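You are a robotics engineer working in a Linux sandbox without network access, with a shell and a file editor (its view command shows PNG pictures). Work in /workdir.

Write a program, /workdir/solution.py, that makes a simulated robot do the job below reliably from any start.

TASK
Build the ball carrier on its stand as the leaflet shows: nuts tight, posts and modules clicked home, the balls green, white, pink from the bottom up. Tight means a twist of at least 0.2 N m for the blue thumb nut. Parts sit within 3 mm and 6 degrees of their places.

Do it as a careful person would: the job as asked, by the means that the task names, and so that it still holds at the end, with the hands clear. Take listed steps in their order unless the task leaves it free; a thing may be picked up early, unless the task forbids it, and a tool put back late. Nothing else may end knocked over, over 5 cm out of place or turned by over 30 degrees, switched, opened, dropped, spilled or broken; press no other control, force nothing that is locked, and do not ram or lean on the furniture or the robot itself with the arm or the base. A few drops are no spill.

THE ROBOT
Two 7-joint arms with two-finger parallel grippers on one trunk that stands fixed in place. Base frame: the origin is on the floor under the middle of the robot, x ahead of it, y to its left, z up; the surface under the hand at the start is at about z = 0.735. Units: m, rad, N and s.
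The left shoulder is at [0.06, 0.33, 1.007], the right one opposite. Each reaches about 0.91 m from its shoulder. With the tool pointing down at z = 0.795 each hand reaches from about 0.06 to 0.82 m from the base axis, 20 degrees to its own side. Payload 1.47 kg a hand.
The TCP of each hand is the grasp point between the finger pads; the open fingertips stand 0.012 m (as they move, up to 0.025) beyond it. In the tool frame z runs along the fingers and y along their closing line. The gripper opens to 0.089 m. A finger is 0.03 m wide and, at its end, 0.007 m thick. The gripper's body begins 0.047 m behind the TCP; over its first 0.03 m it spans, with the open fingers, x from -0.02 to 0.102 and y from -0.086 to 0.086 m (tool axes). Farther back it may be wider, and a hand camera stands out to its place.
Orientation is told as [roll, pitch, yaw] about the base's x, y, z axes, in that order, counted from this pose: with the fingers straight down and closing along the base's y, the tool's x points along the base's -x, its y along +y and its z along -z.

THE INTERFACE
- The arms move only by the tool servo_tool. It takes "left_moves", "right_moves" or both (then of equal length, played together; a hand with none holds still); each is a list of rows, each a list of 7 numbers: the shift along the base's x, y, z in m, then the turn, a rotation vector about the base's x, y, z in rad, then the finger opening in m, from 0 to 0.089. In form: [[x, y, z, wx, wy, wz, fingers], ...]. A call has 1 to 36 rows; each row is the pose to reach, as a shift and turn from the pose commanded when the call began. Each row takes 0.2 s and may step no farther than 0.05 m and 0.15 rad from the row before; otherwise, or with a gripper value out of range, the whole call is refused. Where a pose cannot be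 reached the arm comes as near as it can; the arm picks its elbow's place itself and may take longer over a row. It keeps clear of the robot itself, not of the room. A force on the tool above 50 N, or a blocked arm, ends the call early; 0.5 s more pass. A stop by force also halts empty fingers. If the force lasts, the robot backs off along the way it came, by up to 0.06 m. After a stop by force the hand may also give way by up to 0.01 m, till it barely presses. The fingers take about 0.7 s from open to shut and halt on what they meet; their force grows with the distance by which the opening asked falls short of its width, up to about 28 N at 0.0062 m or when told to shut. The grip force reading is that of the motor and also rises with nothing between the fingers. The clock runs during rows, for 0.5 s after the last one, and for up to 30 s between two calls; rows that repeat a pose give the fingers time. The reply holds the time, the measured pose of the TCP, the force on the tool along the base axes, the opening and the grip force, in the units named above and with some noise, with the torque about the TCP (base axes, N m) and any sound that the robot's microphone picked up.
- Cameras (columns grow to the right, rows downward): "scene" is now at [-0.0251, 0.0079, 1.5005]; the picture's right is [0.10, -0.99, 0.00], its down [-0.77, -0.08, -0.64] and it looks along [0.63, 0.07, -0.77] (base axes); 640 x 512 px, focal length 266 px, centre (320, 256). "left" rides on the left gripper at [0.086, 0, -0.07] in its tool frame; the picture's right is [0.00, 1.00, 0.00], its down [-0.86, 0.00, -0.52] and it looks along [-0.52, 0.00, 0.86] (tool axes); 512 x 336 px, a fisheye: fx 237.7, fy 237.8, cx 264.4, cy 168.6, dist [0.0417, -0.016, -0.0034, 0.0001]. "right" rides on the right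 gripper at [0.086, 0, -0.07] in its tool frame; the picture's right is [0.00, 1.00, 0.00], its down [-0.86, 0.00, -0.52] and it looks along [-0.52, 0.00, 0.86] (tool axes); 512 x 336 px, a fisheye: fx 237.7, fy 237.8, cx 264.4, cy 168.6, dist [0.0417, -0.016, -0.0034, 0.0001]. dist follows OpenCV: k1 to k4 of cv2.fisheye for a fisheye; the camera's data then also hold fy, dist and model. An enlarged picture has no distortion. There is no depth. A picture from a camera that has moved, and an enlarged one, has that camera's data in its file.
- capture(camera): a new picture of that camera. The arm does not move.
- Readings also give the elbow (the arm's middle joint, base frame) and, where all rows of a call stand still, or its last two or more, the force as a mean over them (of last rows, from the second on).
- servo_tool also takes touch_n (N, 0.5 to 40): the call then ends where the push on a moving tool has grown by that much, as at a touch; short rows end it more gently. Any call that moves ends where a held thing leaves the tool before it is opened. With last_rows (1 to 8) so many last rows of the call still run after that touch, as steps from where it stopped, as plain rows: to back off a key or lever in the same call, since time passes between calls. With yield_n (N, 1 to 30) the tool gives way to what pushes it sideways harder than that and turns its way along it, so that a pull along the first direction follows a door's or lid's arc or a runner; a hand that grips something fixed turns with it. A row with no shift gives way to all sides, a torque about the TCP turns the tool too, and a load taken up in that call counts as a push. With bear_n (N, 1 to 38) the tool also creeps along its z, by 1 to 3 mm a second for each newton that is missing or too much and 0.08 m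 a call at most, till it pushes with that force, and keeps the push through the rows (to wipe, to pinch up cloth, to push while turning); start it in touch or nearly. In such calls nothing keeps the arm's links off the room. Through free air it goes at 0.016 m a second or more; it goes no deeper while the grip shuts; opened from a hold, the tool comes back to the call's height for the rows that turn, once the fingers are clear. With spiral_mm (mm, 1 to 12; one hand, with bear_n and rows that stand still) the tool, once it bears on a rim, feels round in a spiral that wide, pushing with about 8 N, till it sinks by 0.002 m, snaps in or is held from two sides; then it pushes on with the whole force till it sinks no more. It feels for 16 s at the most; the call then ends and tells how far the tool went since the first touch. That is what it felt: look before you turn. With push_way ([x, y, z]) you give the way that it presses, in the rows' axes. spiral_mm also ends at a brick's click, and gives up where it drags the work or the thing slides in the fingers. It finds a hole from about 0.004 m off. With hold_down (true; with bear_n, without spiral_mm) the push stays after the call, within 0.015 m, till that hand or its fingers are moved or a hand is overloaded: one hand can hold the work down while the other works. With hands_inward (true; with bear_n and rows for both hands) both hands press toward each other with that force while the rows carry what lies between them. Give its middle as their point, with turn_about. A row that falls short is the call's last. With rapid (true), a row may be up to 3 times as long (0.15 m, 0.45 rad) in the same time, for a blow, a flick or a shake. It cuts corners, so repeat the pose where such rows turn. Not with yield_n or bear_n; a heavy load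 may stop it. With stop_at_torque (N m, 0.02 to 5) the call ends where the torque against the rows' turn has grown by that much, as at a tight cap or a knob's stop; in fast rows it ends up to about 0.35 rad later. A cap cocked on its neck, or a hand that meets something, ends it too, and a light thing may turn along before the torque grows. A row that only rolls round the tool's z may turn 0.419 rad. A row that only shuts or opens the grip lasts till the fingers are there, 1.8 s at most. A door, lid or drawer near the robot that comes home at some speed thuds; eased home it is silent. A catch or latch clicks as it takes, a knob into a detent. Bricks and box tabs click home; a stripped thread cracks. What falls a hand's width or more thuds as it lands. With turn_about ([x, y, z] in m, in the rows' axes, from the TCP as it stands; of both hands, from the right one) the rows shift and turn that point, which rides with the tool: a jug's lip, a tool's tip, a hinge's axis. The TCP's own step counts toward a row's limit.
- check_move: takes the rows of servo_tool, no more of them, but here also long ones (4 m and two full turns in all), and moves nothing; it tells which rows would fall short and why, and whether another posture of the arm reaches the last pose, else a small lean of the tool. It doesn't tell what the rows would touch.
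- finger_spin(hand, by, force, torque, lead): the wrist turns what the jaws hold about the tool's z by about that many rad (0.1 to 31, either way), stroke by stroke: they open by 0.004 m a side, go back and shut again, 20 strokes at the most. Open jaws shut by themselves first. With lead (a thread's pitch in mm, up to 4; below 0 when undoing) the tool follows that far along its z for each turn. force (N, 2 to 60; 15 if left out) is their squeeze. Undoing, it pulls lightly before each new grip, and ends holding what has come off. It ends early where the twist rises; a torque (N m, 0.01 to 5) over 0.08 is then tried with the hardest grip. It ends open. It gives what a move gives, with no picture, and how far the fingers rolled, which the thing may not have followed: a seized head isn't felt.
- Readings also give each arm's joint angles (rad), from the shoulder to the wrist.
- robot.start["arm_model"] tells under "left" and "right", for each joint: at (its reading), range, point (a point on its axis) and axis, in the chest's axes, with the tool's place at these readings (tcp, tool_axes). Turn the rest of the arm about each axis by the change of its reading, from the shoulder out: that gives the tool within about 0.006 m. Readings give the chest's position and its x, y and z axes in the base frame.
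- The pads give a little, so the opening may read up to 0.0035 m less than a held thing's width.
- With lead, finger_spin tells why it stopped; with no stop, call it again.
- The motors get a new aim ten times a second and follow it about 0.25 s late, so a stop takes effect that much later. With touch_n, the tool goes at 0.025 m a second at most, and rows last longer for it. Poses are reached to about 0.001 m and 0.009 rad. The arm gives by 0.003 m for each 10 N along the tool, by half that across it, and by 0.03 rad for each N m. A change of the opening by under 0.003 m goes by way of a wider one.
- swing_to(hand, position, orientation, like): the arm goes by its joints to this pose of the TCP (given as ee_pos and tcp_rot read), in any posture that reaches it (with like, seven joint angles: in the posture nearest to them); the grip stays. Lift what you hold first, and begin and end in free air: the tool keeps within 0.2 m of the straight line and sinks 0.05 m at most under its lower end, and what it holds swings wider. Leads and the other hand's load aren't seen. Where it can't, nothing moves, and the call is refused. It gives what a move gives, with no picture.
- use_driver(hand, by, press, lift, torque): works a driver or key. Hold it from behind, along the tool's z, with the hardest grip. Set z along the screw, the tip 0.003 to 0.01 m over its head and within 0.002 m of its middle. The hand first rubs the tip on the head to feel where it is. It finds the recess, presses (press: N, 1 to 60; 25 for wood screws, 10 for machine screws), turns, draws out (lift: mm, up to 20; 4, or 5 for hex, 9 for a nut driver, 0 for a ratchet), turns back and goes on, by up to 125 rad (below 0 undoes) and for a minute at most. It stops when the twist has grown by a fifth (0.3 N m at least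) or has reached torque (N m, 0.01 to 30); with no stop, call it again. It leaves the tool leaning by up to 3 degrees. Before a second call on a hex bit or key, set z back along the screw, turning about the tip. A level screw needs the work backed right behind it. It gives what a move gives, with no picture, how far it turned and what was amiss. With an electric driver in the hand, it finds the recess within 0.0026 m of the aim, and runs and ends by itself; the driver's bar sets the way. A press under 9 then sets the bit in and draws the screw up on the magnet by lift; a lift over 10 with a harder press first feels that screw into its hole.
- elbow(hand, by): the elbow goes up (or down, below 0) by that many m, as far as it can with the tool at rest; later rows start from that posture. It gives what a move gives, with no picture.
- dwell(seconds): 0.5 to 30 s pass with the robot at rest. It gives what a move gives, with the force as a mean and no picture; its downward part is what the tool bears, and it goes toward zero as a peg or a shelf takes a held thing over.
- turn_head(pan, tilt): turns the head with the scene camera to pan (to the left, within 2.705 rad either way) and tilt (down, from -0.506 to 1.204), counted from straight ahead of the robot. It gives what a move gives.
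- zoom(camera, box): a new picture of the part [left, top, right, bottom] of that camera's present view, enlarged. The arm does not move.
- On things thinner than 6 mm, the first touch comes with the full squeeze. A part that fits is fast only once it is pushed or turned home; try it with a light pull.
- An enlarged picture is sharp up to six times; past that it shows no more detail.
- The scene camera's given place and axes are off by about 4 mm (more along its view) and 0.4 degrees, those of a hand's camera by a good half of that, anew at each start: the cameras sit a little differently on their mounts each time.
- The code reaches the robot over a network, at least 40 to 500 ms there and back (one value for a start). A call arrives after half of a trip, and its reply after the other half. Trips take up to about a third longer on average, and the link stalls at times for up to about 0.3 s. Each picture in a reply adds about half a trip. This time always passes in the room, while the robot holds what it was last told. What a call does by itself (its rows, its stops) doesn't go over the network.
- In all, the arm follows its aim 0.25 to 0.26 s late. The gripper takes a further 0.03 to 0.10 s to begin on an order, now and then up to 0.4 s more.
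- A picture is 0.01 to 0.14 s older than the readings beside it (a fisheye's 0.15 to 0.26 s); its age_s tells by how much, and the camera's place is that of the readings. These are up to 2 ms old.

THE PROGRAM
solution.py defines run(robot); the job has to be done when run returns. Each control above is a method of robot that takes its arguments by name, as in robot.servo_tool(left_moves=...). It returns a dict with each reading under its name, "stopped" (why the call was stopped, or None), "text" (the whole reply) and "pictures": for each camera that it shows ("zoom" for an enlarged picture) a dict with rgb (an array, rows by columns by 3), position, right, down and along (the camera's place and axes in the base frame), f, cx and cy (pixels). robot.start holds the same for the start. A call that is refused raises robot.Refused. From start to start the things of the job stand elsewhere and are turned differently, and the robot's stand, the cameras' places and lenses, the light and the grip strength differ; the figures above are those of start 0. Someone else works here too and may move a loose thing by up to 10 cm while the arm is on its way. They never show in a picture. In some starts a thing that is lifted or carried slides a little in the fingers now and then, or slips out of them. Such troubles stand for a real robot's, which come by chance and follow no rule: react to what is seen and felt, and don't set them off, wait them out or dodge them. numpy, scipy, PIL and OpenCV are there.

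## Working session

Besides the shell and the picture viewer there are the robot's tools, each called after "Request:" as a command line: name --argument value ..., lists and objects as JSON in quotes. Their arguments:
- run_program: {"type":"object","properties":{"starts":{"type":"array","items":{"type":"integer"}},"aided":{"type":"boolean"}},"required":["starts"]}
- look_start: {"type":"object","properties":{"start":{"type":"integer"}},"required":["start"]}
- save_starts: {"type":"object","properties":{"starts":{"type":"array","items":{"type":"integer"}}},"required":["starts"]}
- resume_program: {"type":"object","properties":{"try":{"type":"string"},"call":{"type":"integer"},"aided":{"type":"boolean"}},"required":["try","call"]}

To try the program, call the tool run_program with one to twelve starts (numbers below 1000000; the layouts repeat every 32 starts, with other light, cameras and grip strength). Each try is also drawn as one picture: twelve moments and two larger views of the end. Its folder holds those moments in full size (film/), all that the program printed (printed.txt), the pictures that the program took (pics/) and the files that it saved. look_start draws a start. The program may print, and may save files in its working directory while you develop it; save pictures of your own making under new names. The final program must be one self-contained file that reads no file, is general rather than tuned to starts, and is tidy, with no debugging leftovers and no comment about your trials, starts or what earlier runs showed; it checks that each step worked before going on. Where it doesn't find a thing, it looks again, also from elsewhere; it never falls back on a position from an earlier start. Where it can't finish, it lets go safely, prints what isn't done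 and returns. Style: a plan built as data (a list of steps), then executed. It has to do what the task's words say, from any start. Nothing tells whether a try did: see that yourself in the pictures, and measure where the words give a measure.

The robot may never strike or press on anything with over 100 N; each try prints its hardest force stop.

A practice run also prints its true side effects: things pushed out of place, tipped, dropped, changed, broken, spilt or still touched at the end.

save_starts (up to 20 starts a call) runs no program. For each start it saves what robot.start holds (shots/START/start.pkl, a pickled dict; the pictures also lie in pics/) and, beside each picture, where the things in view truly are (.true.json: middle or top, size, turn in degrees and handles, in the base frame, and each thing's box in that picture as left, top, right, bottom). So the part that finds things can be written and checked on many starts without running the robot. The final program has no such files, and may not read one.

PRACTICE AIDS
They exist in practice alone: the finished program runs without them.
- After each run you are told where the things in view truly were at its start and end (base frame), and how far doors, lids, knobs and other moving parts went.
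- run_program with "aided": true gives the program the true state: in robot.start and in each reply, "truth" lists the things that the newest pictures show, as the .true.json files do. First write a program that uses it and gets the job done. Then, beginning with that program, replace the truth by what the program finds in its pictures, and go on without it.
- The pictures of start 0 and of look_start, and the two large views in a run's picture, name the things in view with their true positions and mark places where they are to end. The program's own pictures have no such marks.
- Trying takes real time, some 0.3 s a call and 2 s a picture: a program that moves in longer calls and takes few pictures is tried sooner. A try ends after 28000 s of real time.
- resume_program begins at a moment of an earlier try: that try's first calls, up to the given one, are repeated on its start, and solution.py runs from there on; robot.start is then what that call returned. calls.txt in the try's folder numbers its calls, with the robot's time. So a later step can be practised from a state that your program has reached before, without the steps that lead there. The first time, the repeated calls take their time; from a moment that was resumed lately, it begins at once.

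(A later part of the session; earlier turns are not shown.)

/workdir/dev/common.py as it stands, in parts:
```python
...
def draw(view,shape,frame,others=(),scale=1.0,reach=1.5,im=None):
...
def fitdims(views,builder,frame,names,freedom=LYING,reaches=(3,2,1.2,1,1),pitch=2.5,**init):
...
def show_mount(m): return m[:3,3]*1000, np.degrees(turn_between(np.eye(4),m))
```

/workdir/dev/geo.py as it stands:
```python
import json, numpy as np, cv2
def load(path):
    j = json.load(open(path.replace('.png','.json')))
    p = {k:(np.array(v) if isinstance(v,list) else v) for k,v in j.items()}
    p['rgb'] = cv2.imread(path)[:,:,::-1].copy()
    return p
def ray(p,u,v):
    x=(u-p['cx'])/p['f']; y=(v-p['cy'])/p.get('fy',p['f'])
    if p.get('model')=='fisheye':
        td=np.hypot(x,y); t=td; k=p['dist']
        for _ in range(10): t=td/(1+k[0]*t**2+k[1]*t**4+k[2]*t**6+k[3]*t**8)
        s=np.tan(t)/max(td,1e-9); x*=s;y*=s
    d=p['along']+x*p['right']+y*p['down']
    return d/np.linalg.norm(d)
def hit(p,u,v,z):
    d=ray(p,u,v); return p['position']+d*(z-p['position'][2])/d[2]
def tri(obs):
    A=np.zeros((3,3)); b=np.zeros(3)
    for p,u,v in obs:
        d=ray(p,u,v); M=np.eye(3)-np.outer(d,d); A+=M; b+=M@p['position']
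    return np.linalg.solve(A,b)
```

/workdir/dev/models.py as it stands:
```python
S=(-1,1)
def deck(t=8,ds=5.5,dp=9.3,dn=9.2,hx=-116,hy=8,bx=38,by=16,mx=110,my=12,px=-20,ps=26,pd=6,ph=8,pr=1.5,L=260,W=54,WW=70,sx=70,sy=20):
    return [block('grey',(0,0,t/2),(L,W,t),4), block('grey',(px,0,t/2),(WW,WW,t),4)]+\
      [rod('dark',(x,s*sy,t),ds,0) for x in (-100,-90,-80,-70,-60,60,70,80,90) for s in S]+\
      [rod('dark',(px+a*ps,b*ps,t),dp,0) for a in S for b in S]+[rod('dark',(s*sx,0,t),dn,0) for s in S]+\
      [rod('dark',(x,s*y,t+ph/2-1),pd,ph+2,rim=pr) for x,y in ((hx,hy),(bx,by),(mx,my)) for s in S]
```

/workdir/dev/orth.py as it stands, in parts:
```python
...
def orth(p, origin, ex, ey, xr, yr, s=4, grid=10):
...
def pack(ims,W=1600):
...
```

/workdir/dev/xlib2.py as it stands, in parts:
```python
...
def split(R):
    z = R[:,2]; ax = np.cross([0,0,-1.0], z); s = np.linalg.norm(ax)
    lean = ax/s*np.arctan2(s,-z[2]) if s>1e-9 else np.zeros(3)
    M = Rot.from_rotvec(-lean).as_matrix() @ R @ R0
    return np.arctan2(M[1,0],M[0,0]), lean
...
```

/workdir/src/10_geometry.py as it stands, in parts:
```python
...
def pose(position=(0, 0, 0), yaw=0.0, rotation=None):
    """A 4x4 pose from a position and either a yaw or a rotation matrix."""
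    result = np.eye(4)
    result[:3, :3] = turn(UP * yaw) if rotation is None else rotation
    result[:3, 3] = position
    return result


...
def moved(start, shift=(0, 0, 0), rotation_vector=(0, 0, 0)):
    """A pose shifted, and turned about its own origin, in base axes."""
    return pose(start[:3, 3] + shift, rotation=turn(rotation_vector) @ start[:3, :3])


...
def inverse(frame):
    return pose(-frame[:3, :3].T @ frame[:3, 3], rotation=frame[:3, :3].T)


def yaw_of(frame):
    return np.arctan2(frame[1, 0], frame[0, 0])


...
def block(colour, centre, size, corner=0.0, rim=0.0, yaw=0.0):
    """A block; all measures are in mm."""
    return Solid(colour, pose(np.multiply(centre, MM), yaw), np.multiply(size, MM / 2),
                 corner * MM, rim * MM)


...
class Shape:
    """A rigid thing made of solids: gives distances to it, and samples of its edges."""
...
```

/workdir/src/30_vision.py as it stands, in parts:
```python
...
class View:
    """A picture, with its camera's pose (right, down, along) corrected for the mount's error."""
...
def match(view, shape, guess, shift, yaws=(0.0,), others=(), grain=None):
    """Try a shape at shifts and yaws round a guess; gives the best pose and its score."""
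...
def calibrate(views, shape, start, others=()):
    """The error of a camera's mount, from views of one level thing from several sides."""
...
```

View /tmp/m.png

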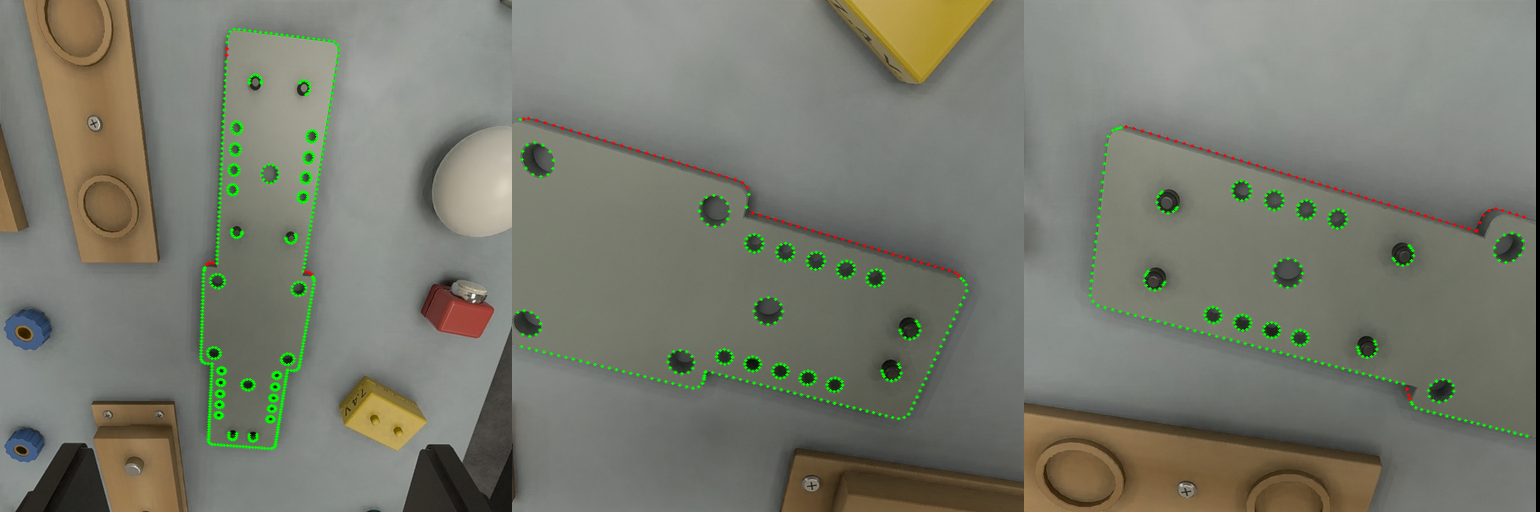

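```bash
cd /workdir; cat >> dev/models.py <<'EOF'
def chassis(L=260,ry=23,rw=8,rh=24,bx=-136,bl=12,bw=54,bh=20,bz=12,br=2,fl=164,fx=0,ft=4,sx=70,st=46,sd=8,boss=14,bossh=22,h1x=-30,h1d=9,h2x=30,h2d=14,slot=110,sw=7,sz=14):
    out=[block('purple',(bx,0,bz),(bl,bw,bh),br,br), block('dark',(fx,0,ft/2),(fl,38,ft))]
    for s in S:
        out+=[block('dark',(0,s*ry,rh/2),(L,rw,rh)), rod('dark',(s*sx,0,bossh/2),boss,bossh), rod('steel',(s*sx,0,(st+bossh)/2),sd,st-bossh,rim=0.8)]
    out+=[rod('steel',(h1x,0,ft),h1d,0),rod('steel',(h2x,0,ft),h2d,0)]
    return out
def stand(L=134,W=62,t=4,l=106,w=54,h=22,x1=-30,x2=30,d1=5,d2=10,ph=10,cx=0,sx=60,sy=20,sd=7):
    return [block('wood',(0,0,t/2),(L,W,t)),block('wood',(cx,0,h/2),(l,w,h)),rod('plain',(x1,0,h+ph/2),d1,ph,rim=1),rod('plain',(x2,0,h+ph/2),d2,ph,rim=1)]+[rod('plain',(a*sx,b*sy,t+1),sd,0) for a in S for b in S]
def wheelset(D=55,w=12,w2=18,D2=50,y=49,sd=14,sl=34):
    return [rod('dark',(0,s*y,0),D,w,'y') for s in S]+[rod('dark',(0,s*y,0),D2,w2,'y') for s in S]+[rod('cream',(0,0,0),sd,sl,'y'),rod('',(0,0,0),6,100,'y')]
def teal(D=64,d=54,t=10,p=26,ld=19,hd=13,c='teal'):
    return [rod(c,(0,0,t/2),D,t,bore=d)]+[rod(c,(a*p,b*p,t/2),ld,t,bore=hd) for a in S for b in S]
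def purple(D=64,d=54,t=10,p=26,ld=18,hd=8.5): return teal(D,d,t,p,ld,hd,'purple')
def cross(p=26,t=6,w=17.5,hd=8.5,kd=20,kh=24,kr=2):
    return [rod('orange',(0,0,kh/2),kd,kh,rim=kr)]+[rod('orange',(a*p,b*p,t/2),w,t,bore=hd) for a in S for b in S]+[block('orange',(0,0,t/2),(p*2.828-9,w,t),yaw=s*np.pi/4) for s in S]
def battery(a=34,b=52,h=22,r=1.5,z0=6,a2=33,b2=51,py=12):
    return [block('yellow',(0,0,(h+z0)/2),(a,b,h-z0),r,r),block('yellow',(0,0,z0/2),(a2,b2,z0),1.5,0.5)]+[rod('yellow',(0,s*py,h+3),6,10,rim=2.5) for s in S]
def headlamp(a=22,b=30,h=30,r=2,z0=6,a2=21,b2=29,lz=18,ld=19,lx=-15,ll=8):
    return [block('red',(0,0,(h+z0)/2),(a,b,h-z0),r,r),block('red',(0,0,z0/2),(a2,b2,z0),1.5,0.5),rod('',(lx,0,lz),ld,ll,'x')]
def receiver(a=34,b=48,h=21,r=1.5,z0=6,a2=33,b2=47,wa=24,wb=16,wh=21,wy=0):
    return [block('pale',(0,0,(h+z0)/2),(a,b,h-z0),r,r),block('pale',(0,0,z0/2),(a2,b2,z0),1.5,0.5),block('teal',(0,wy,wh),(wa,wb,0))]
def nut(D=25.3,h=15,bd=12,bi=8.3):
    return [rod('blue',(0,0,h/2),D,h,rim=0.7),rod('brass',(0,0,h),bd,0)]
def motor(z=22.5,D=24.4,gD=25,y0=-26,y1=7,y2=27,r0=39,r1=53,rD=23,c0=-30,cD=22,bw=20,bl=38,bh=6,by=0):
    return [rod('white',(0,(y0+y1)/2,z),D,y1-y0,'y'),rod('brass',(0,(y1+y2)/2,z),gD,y2-y1,'y'),rod('orange',(0,(r0+r1)/2,z),rD,r1-r0,'y',rim=0.5),rod('dark',(0,(c0+y0)/2,z),cD,y0-c0,'y'),block('dark',(0,by,bh/2),(bw,bl,bh),1,1),block('',(0,by,bh+3),(bw-4,bl-3,8)),rod('',(0,32,z),4,14,'y')]
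def posts(p=43,z0=16,z1=85,z2=163,z3=186,d0=14,d1=11.5,d2=7,L=160,W=26):
    return [block('wood',(0,0,z0/2),(W,L,z0))]+[r for k in (-1.5,-.5,.5,1.5) for r in (rod('cream',(0,k*p,(z0+z1)/2),d0,z1-z0),rod('cream',(0,k*p,(z1+z2)/2),d1,z2-z1),rod('cream',(0,k*p,(z2+z3)/2),d2,z3-z2,rim=1.5))]
_lk=likeness
def likeness(rel,c):
    if c=='steel': return 1-_lk(rel,'dark')
    if c=='plain': return 1-_lk(rel,'wood')
    return _lk(rel,c)
EOF
cat > dev/t2.py <<'EOF'
exec(open('dev/common.py').read())
L=pickle.load(open('runs/007_start8/survey8.pkl','rb'))
st=pickle.load(open('shots/8/start.pkl','rb'))
bench={h:View(st['pictures'][h]).bench for h in ('left','right')}
def VV(ids,m=None): return [View(L[i]['pic'],mount=m,bench=bench[L[i]['hand']]) for i in ids]
sh=Shape(deck(ph=6.3,dp=9),3); g=pose([0.427,0.044,0.735],np.radians(-95))
ml,f,q=calibrate(VV(range(6)),sh,g)
vs=VV([31,32,33,34]); mr,f2,q=calibrate(vs,sh,g)
# remove the yaw ambiguity using the left hand's deck yaw
v=vs[0]; rot=moved(pose(f2[:3,3]),rotation_vector=UP*(yaw_of(f)-yaw_of(f2)))@inverse(pose(f2[:3,3]))
mr=inverse(v.given)@rot@v.frame; print(show_mount(ml),show_mount(mr))
ims=[]
def do(b,ids,m,xy,yaw,names,z=0.735,show=(0,1),fr=LYING,sh=8,**k):
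    vs=VV(ids,m); s=Shape(b()); g=pose([*xy,z],np.radians(yaw))
    g=match(vs[0],s,g,sh*MM,np.radians([-2,0,2]))[0]
    s,f=fitdims(vs,b,g,names.split(),fr,**k)
    for i in show: ims.append(draw(vs[i],s,f,scale=0.78))
do(chassis,[6,7,8,9],ml,(0.445,0.465),-91,'L ry rw rh bx bl bw bh bz fl fx ft sx st sd h1x h1d h2x h2d',show=(1,2))
do(stand,[26,27,28],ml,(0.523,0.213),-90,'L W t l w h x1 x2 d1 d2 ph cx sx sy sd',sh=15,reaches=(5,4,3,2,1,1))
do(wheelset,[24,25],ml,(0.569,0.361),-102,'D w w2 D2 y sd sl',z=0.7625,fr=(1,1,1,1,1e-5,1))
do(teal,[10,11,12],ml,(0.328,0.304),26,'D d t p ld hd',show=(1,))
do(purple,[22,23],ml,(0.616,0.287),-69,'D d t p ld hd',show=(0,))
do(cross,[13,14,15],ml,(0.322,0.414),-63,'p t w hd kd kh',show=(1,))
do(battery,[16,17,18],ml,(0.332,0.139),-120,'a b h a2 b2 py',show=(1,))
do(headlamp,[19,20,21],ml,(0.299,0.054),79,'a b h a2 b2',show=(1,))
do(nut,[29,30],ml,(0.615,0.174),0,'D h bd',show=(1,))
do(receiver,[38,39,40],mr,(0.289,-0.116),-19,'a b h a2 b2 wa wb wh wy',show=(1,))
do(motor,[35,36,37],mr,(0.380,-0.128),-80,'z D gD y0 y1 y2 r0 r1 rD c0 cD bw bl bh',show=(1,))
do(posts,[41,42],mr,(0.585,-0.098),0,'p z0 z1 z2 z3 d0 d1 d2 L W',sh=20,reaches=(6,5,4,3,2,1.5))
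cv2.imwrite('/tmp/m.png',pack(ims))
EOF
python dev/t2.py
```

```text
(array([-0.46, -2.13,  0.4 ]), array([ 0.22,  0.06, -0.29])) (array([ 0.45, -4.33,  2.76]), array([0.03, 0.34, 0.27]))
chassis {'L': 259.18, 'ry': 22.94, 'rw': 8.54, 'rh': 21.5, 'bx': -136.11, 'bl': 11.6, 'bw': 53.06, 'bh': 16.43, 'bz': 9.13, 'fl': 164.47, 'fx': -0.19, 'ft': 2.36, 'sx': 69.98, 'st': 43.56, 'sd': 7.8, 'h1x': -30.13, 'h1d': 8.09, 'h2x': 30.7, 'h2d': 13.19} inl 0.81 rms 0.168 [(array([443.79, 465.29, 734.96]), np.float64(-90.9))]
stand {'L': 135.65, 'W': 64.68, 't': 3.7, 'l': 109.95, 'w': 57.15, 'h': 19.64, 'x1': -37.0, 'x2': 22.99, 'd1': 7.11, 'd2': 13.34, 'ph': 8.85, 'cx': -7.1, 'sx': 59.08, 'sy': 20.09, 'sd': 7.13} inl 0.71 rms 0.165 [(array([521.85, 203.19, 735.01]), np.float64(-90.0))]
wheelset {'D': 55.91, 'w': 11.84, 'w2': 18.46, 'D2': 51.03, 'y': 47.89, 'sd': 14.26, 'sl': 34.16} inl 0.69 rms 0.197 [(array([567.37, 361.39, 760.93]), np.float64(-102.2))]
teal {'D': 64.94, 'd': 54.48, 't': 7.94, 'p': 25.89, 'ld': 19.04, 'hd': 12.92} inl 0.73 rms 0.196 [(array([327.2 , 304.26, 734.99]), np.float64(25.5))]
purple {'D': 65.07, 'd': 54.35, 't': 7.58, 'p': 25.87, 'ld': 19.07, 'hd': 7.55} inl 0.71 rms 0.165 [(array([614.26, 286.72, 734.98]), np.float64(-68.8))]
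cross {'p': 25.99, 't': 4.15, 'w': 17.52, 'hd': 8.18, 'kd': 17.73, 'kh': 22.3} inl 0.70 rms 0.189 [(array([321.14, 414.01, 735.02]), np.float64(-62.7))]
battery {'a': 33.51, 'b': 51.65, 'h': 22.4, 'a2': 35.44, 'b2': 53.01, 'py': 12.0} inl 0.86 rms 0.222 [(array([331.  , 139.16, 734.99]), np.float64(-119.9))]
headlamp {'a': 20.95, 'b': 29.05, 'h': 27.93, 'a2': 23.73, 'b2': 26.77} inl 0.78 rms 0.152 [(array([297.97,  53.89, 735.  ]), np.float64(78.9))]
nut {'D': 25.77, 'h': 12.18, 'bd': 12.05} inl 0.82 rms 0.233 [(array([614.36, 174.51, 735.  ]), np.float64(0.0))]
receiver {'a': 34.59, 'b': 48.26, 'h': 19.55, 'a2': 33.44, 'b2': 48.41, 'wa': 23.99, 'wb': 15.96, 'wh': 20.12, 'wy': 0.04} inl 0.85 rms 0.178 [(array([ 288.44, -117.12,  735.  ]), np.float64(-19.5))]
motor {'z': 20.18, 'D': 23.99, 'gD': 24.58, 'y0': -22.28, 'y1': 8.84, 'y2': 28.41, 'r0': 41.04, 'r1': 54.53, 'rD': 22.89, 'c0': -27.1, 'cD': 19.85, 'bw': 23.41, 'bl': 38.56, 'bh': 5.4} inl 0.74 rms 0.208 [(array([ 376.23, -129.27,  735.  ]), np.float64(-79.7))]
posts {'p': 45.96, 'z0': 11.92, 'z1': 82.43, 'z2': 164.47, 'z3': 187.67, 'd0': 15.3, 'd1': 11.74, 'd2': 7.24, 'L': 171.06, 'W': 32.79} inl 0.78 rms 0.208 [(array([582.61, -90.75, 734.99]), np.float64(0.0))]
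```

View /tmp/m.png

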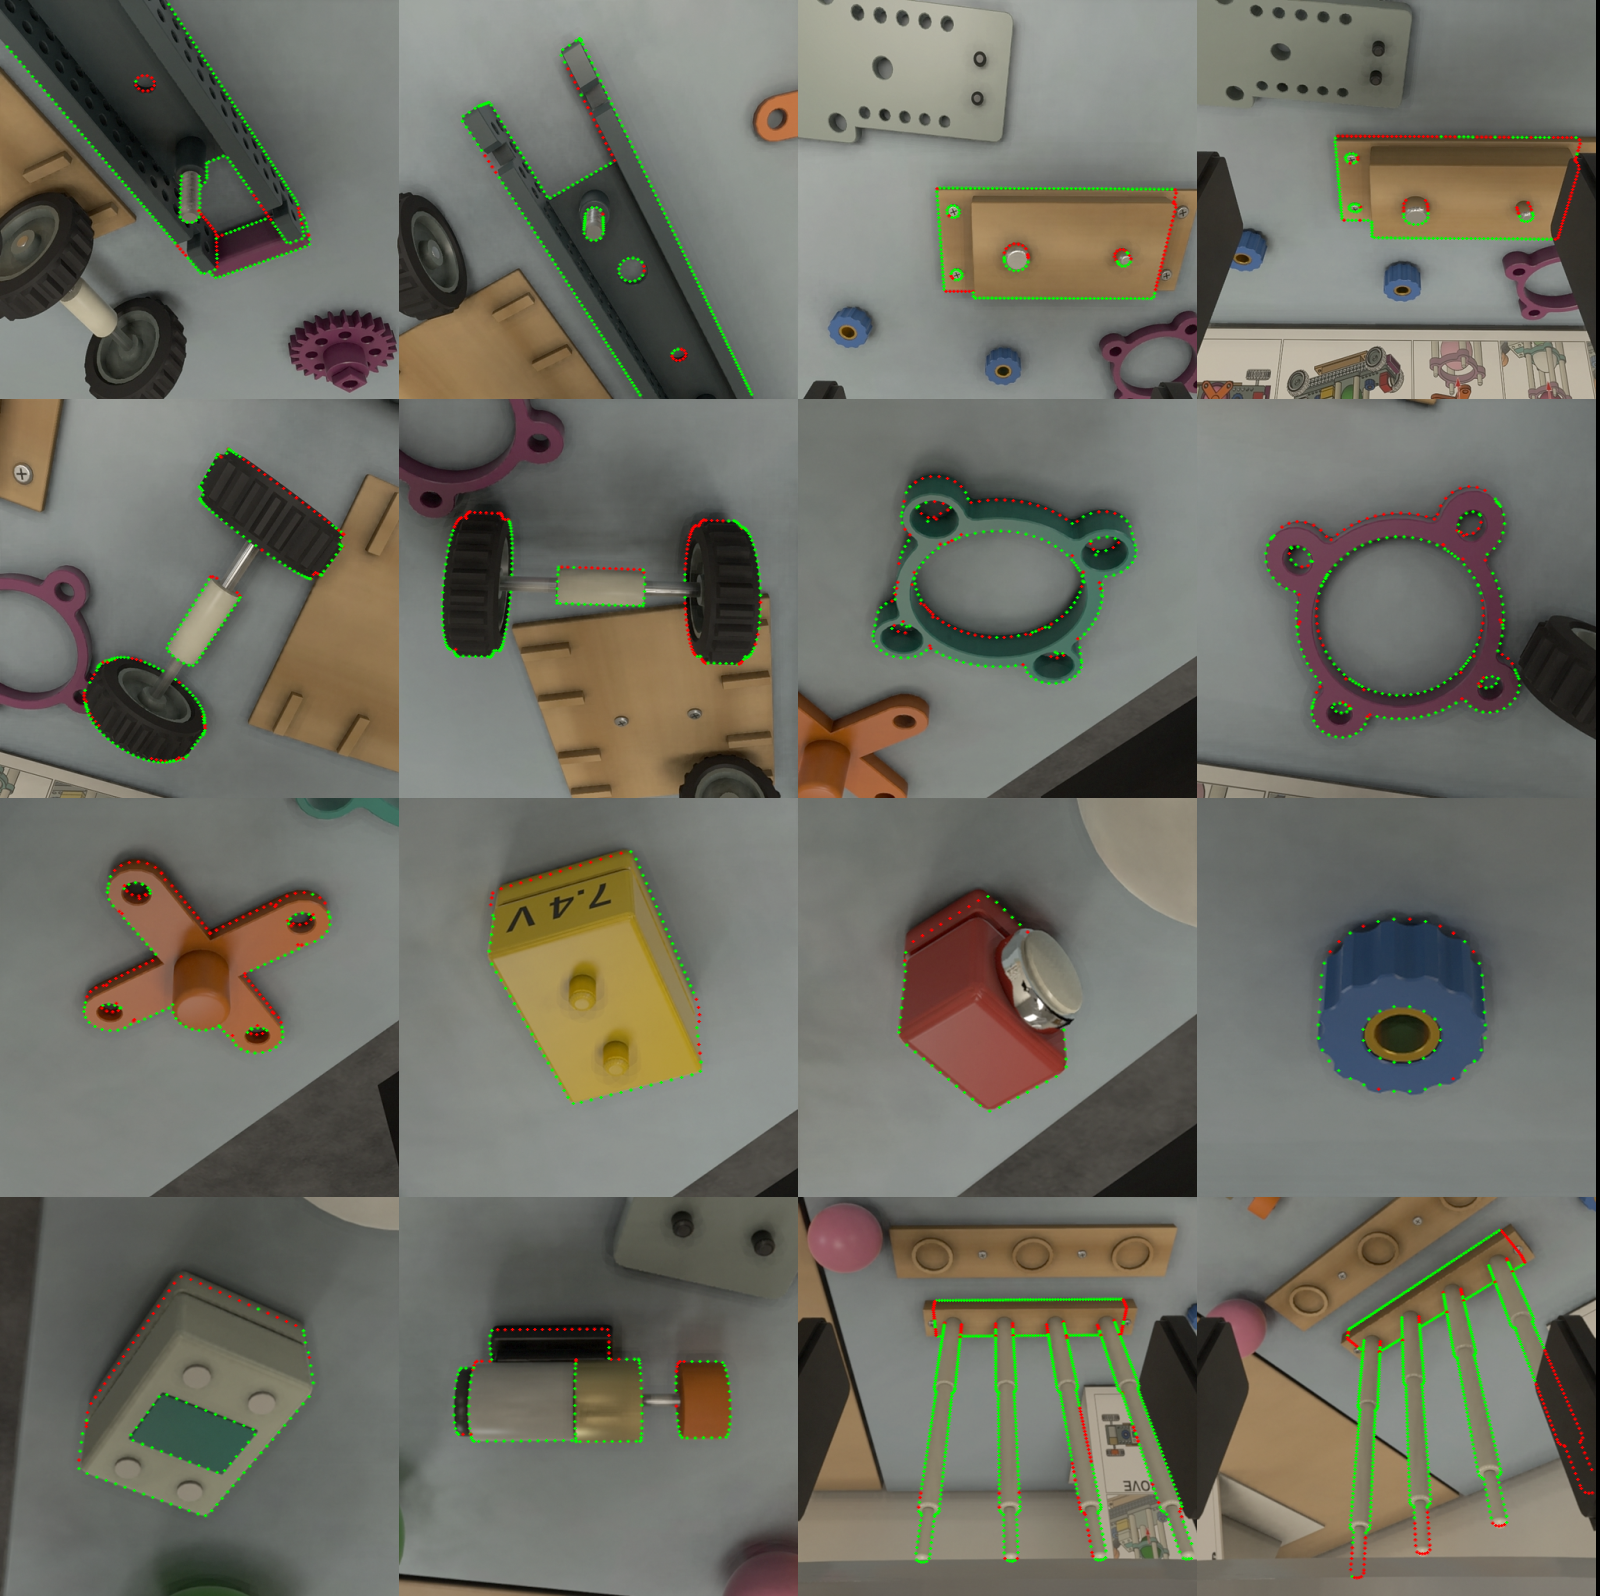

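```bash
cd /workdir; sed -i 's/def deck(t=8,ds=5.5,dp=9.3/def deck(t=10,ds=5.5,dp=9.0/; s/pd=6,ph=8,pr=1.5/pd=6,ph=6.2,pr=1.5/; s/def stand(L=134,W=62,t=4,l=106,w=54/def stand(L=150,W=62,t=4,l=110,w=54/; s/sx=60,sy=20,sd=7/sx=66,sy=20,sd=7/; s/def posts(p=43,z0=16,z1=85,z2=163,z3=186,d0=14,d1=11.5,d2=7,L=160,W=26)/def posts(p=46,z0=14,z1=84,z2=166,z3=189,d0=15,d1=12,d2=7,L=196,W=30)/' dev/models.py; sed -i 's/(0.523,0.213)/(0.522,0.210)/; s/(0.585,-0.098)/(0.582,-0.091)/; s/(0.380,-0.128)/(0.377,-0.129)/' dev/t2.py; sed -i "s/print(show_mount(ml),show_mount(mr))/print(show_mount(ml),show_mount(mr)); pickle.dump((ml,mr),open('dev\/m8.pkl','wb')); fitdims(VV(range(6),ml),deck,f,['t','ph'],(1,1,1,1e-5,1e-5,1))/" dev/t2.py; python dev/t2.py
```

```text
(array([-0.45, -1.11, -1.31]), array([ 0.22,  0.06, -0.3 ])) (array([ 0.45, -3.28,  1.04]), array([0.03, 0.34, 0.26]))
deck {'t': 0.53, 'ph': 6.14} inl 0.85 rms 0.165 [(array([425.72,  44.56, 744.51]), np.float64(-95.3))]
chassis {'L': 259.5, 'ry': 22.99, 'rw': 8.11, 'rh': 23.35, 'bx': -135.95, 'bl': 11.72, 'bw': 53.26, 'bh': 16.32, 'bz': 11.02, 'fl': 164.17, 'fx': -0.18, 'ft': 4.22, 'sx': 70.09, 'st': 45.27, 'sd': 7.77, 'h1x': -29.99, 'h1d': 8.04, 'h2x': 30.9, 'h2d': 13.02} inl 0.82 rms 0.136 [(array([444.  , 465.5 , 735.02]), np.float64(-90.9))]
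stand {'L': 149.64, 'W': 64.13, 't': 6.14, 'l': 109.94, 'w': 57.2, 'h': 21.6, 'x1': -29.96, 'x2': 30.06, 'd1': 7.15, 'd2': 13.43, 'ph': 8.82, 'cx': -0.03, 'sx': 66.3, 'sy': 20.01, 'sd': 7.35} inl 0.75 rms 0.178 [(array([521.82, 210.28, 735.04]), np.float64(-90.0))]
wheelset {'D': 55.92, 'w': 11.83, 'w2': 18.46, 'D2': 51.04, 'y': 47.89, 'sd': 14.27, 'sl': 34.16} inl 0.69 rms 0.193 [(array([567.36, 361.39, 762.93]), np.float64(-102.2))]
teal {'D': 64.44, 'd': 55.45, 't': 10.33, 'p': 25.94, 'ld': 18.49, 'hd': 13.39} inl 0.77 rms 0.216 [(array([327.21, 304.32, 735.06]), np.float64(25.5))]
purple {'D': 64.99, 'd': 55.05, 't': 9.18, 'p': 25.99, 'ld': 18.79, 'hd': 8.12} inl 0.81 rms 0.146 [(array([614.77, 286.81, 735.01]), np.float64(-68.9))]
cross {'p': 25.99, 't': 6.28, 'w': 17.42, 'hd': 8.33, 'kd': 17.58, 'kh': 24.42} inl 0.66 rms 0.177 [(array([321.22, 414.07, 735.01]), np.float64(-62.7))]
battery {'a': 33.88, 'b': 51.89, 'h': 24.09, 'a2': 33.67, 'b2': 51.64, 'py': 12.0} inl 0.89 rms 0.175 [(array([330.93, 138.81, 735.01]), np.float64(-120.1))]
headlamp {'a': 20.96, 'b': 29.06, 'h': 29.92, 'a2': 21.43, 'b2': 29.54} inl 0.91 rms 0.158 [(array([297.91,  53.87, 735.  ]), np.float64(79.1))]
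nut {'D': 25.84, 'h': 13.96, 'bd': 12.04} inl 0.71 rms 0.232 [(array([614.56, 174.51, 735.  ]), np.float64(-2.0))]
receiver {'a': 34.63, 'b': 48.21, 'h': 21.54, 'a2': 32.85, 'b2': 48.48, 'wa': 23.99, 'wb': 15.95, 'wh': 22.12, 'wy': 0.04} inl 0.81 rms 0.167 [(array([ 288.43, -117.12,  735.01]), np.float64(-19.4))]
motor {'z': 22.2, 'D': 23.75, 'gD': 24.51, 'y0': -22.79, 'y1': 8.4, 'y2': 27.95, 'r0': 40.56, 'r1': 54.08, 'rD': 22.88, 'c0': -27.55, 'cD': 19.98, 'bw': 23.61, 'bl': 39.25, 'bh': 7.65} inl 0.75 rms 0.215 [(array([ 376.73, -129.29,  735.  ]), np.float64(-79.5))]
posts {'p': 45.96, 'z0': 15.06, 'z1': 84.36, 'z2': 166.42, 'z3': 189.62, 'd0': 15.31, 'd1': 11.74, 'd2': 7.23, 'L': 189.41, 'W': 30.2} inl 0.83 rms 0.208 [(array([582.67, -90.74, 735.02]), np.float64(0.0))]
```

View /tmp/m.png

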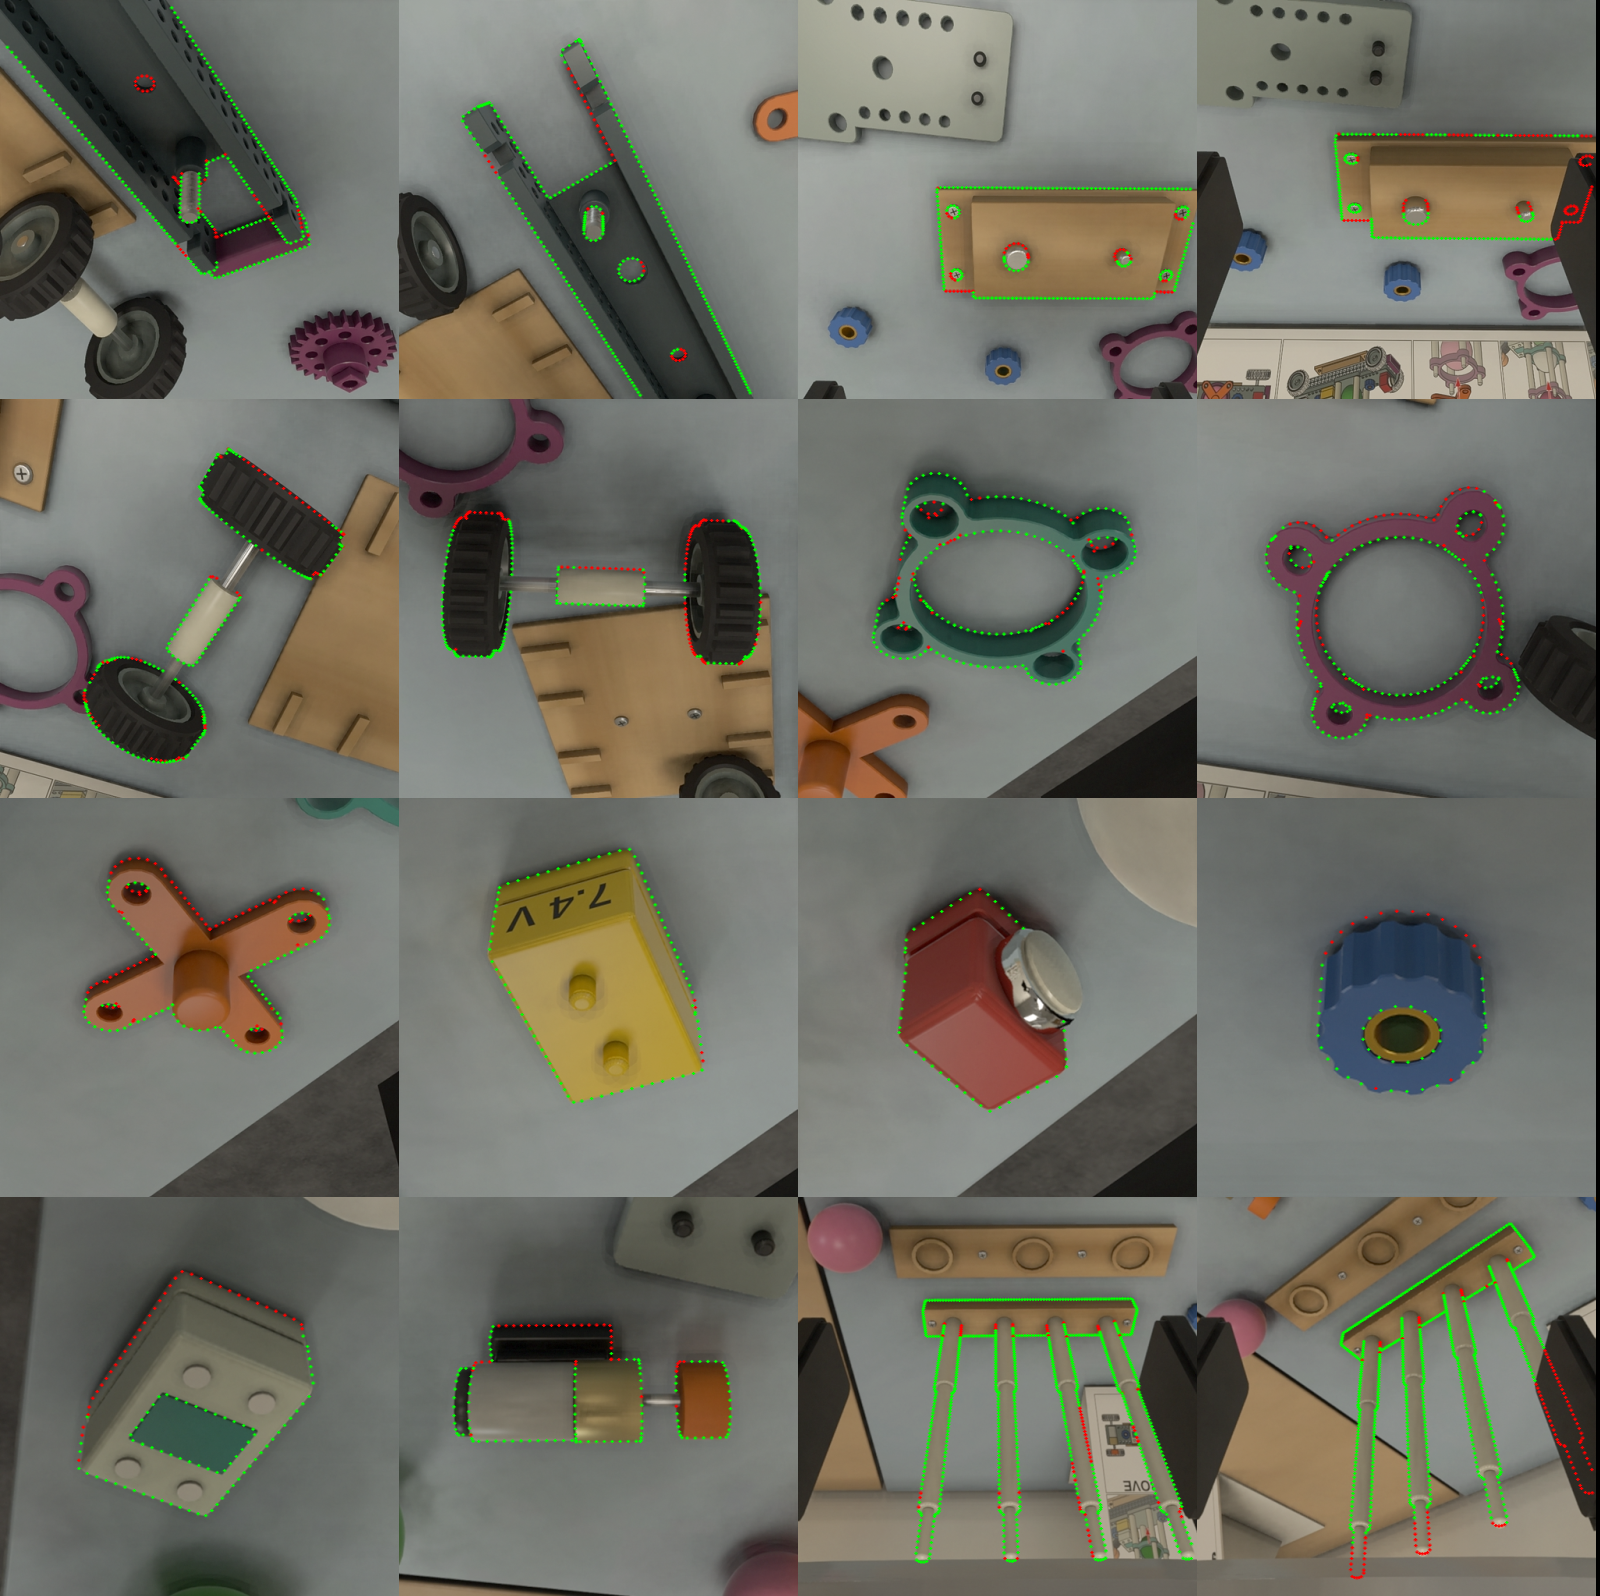

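```bash
cd /workdir
cat > dev/t3.py <<'EOF'
exec(open('dev/common.py').read())
from geo import load
from orth import orth
P=[load(f'runs/006_start0/pics/{n}_zoom.png') for n in ('008','012','015','018')]
T=[0.4504,0.1508,0.9498]
ims=[orth(P[i],T,[1,0,0],[0,0,1],(-100,100),(-40,130),2.6) for i in range(3)]
ims+=[orth(P[0],T,[1,0,0],[0,0,1],(-170,100),(-40,340),1.6,20)]
p=load('runs/006_start0/pics/018_zoom.png')
ims+=[orth(P[3],[0.4502,0.1511,0.9497],[1,0,0],[0,0,1],(-130,70),(-40,170),2.9)]
print(P[0]['position'])
cv2.imwrite('/tmp/m.png',pack(ims))
EOF
python dev/t3.py
```

```text
[ 0.31 -0.22  1.03]
```

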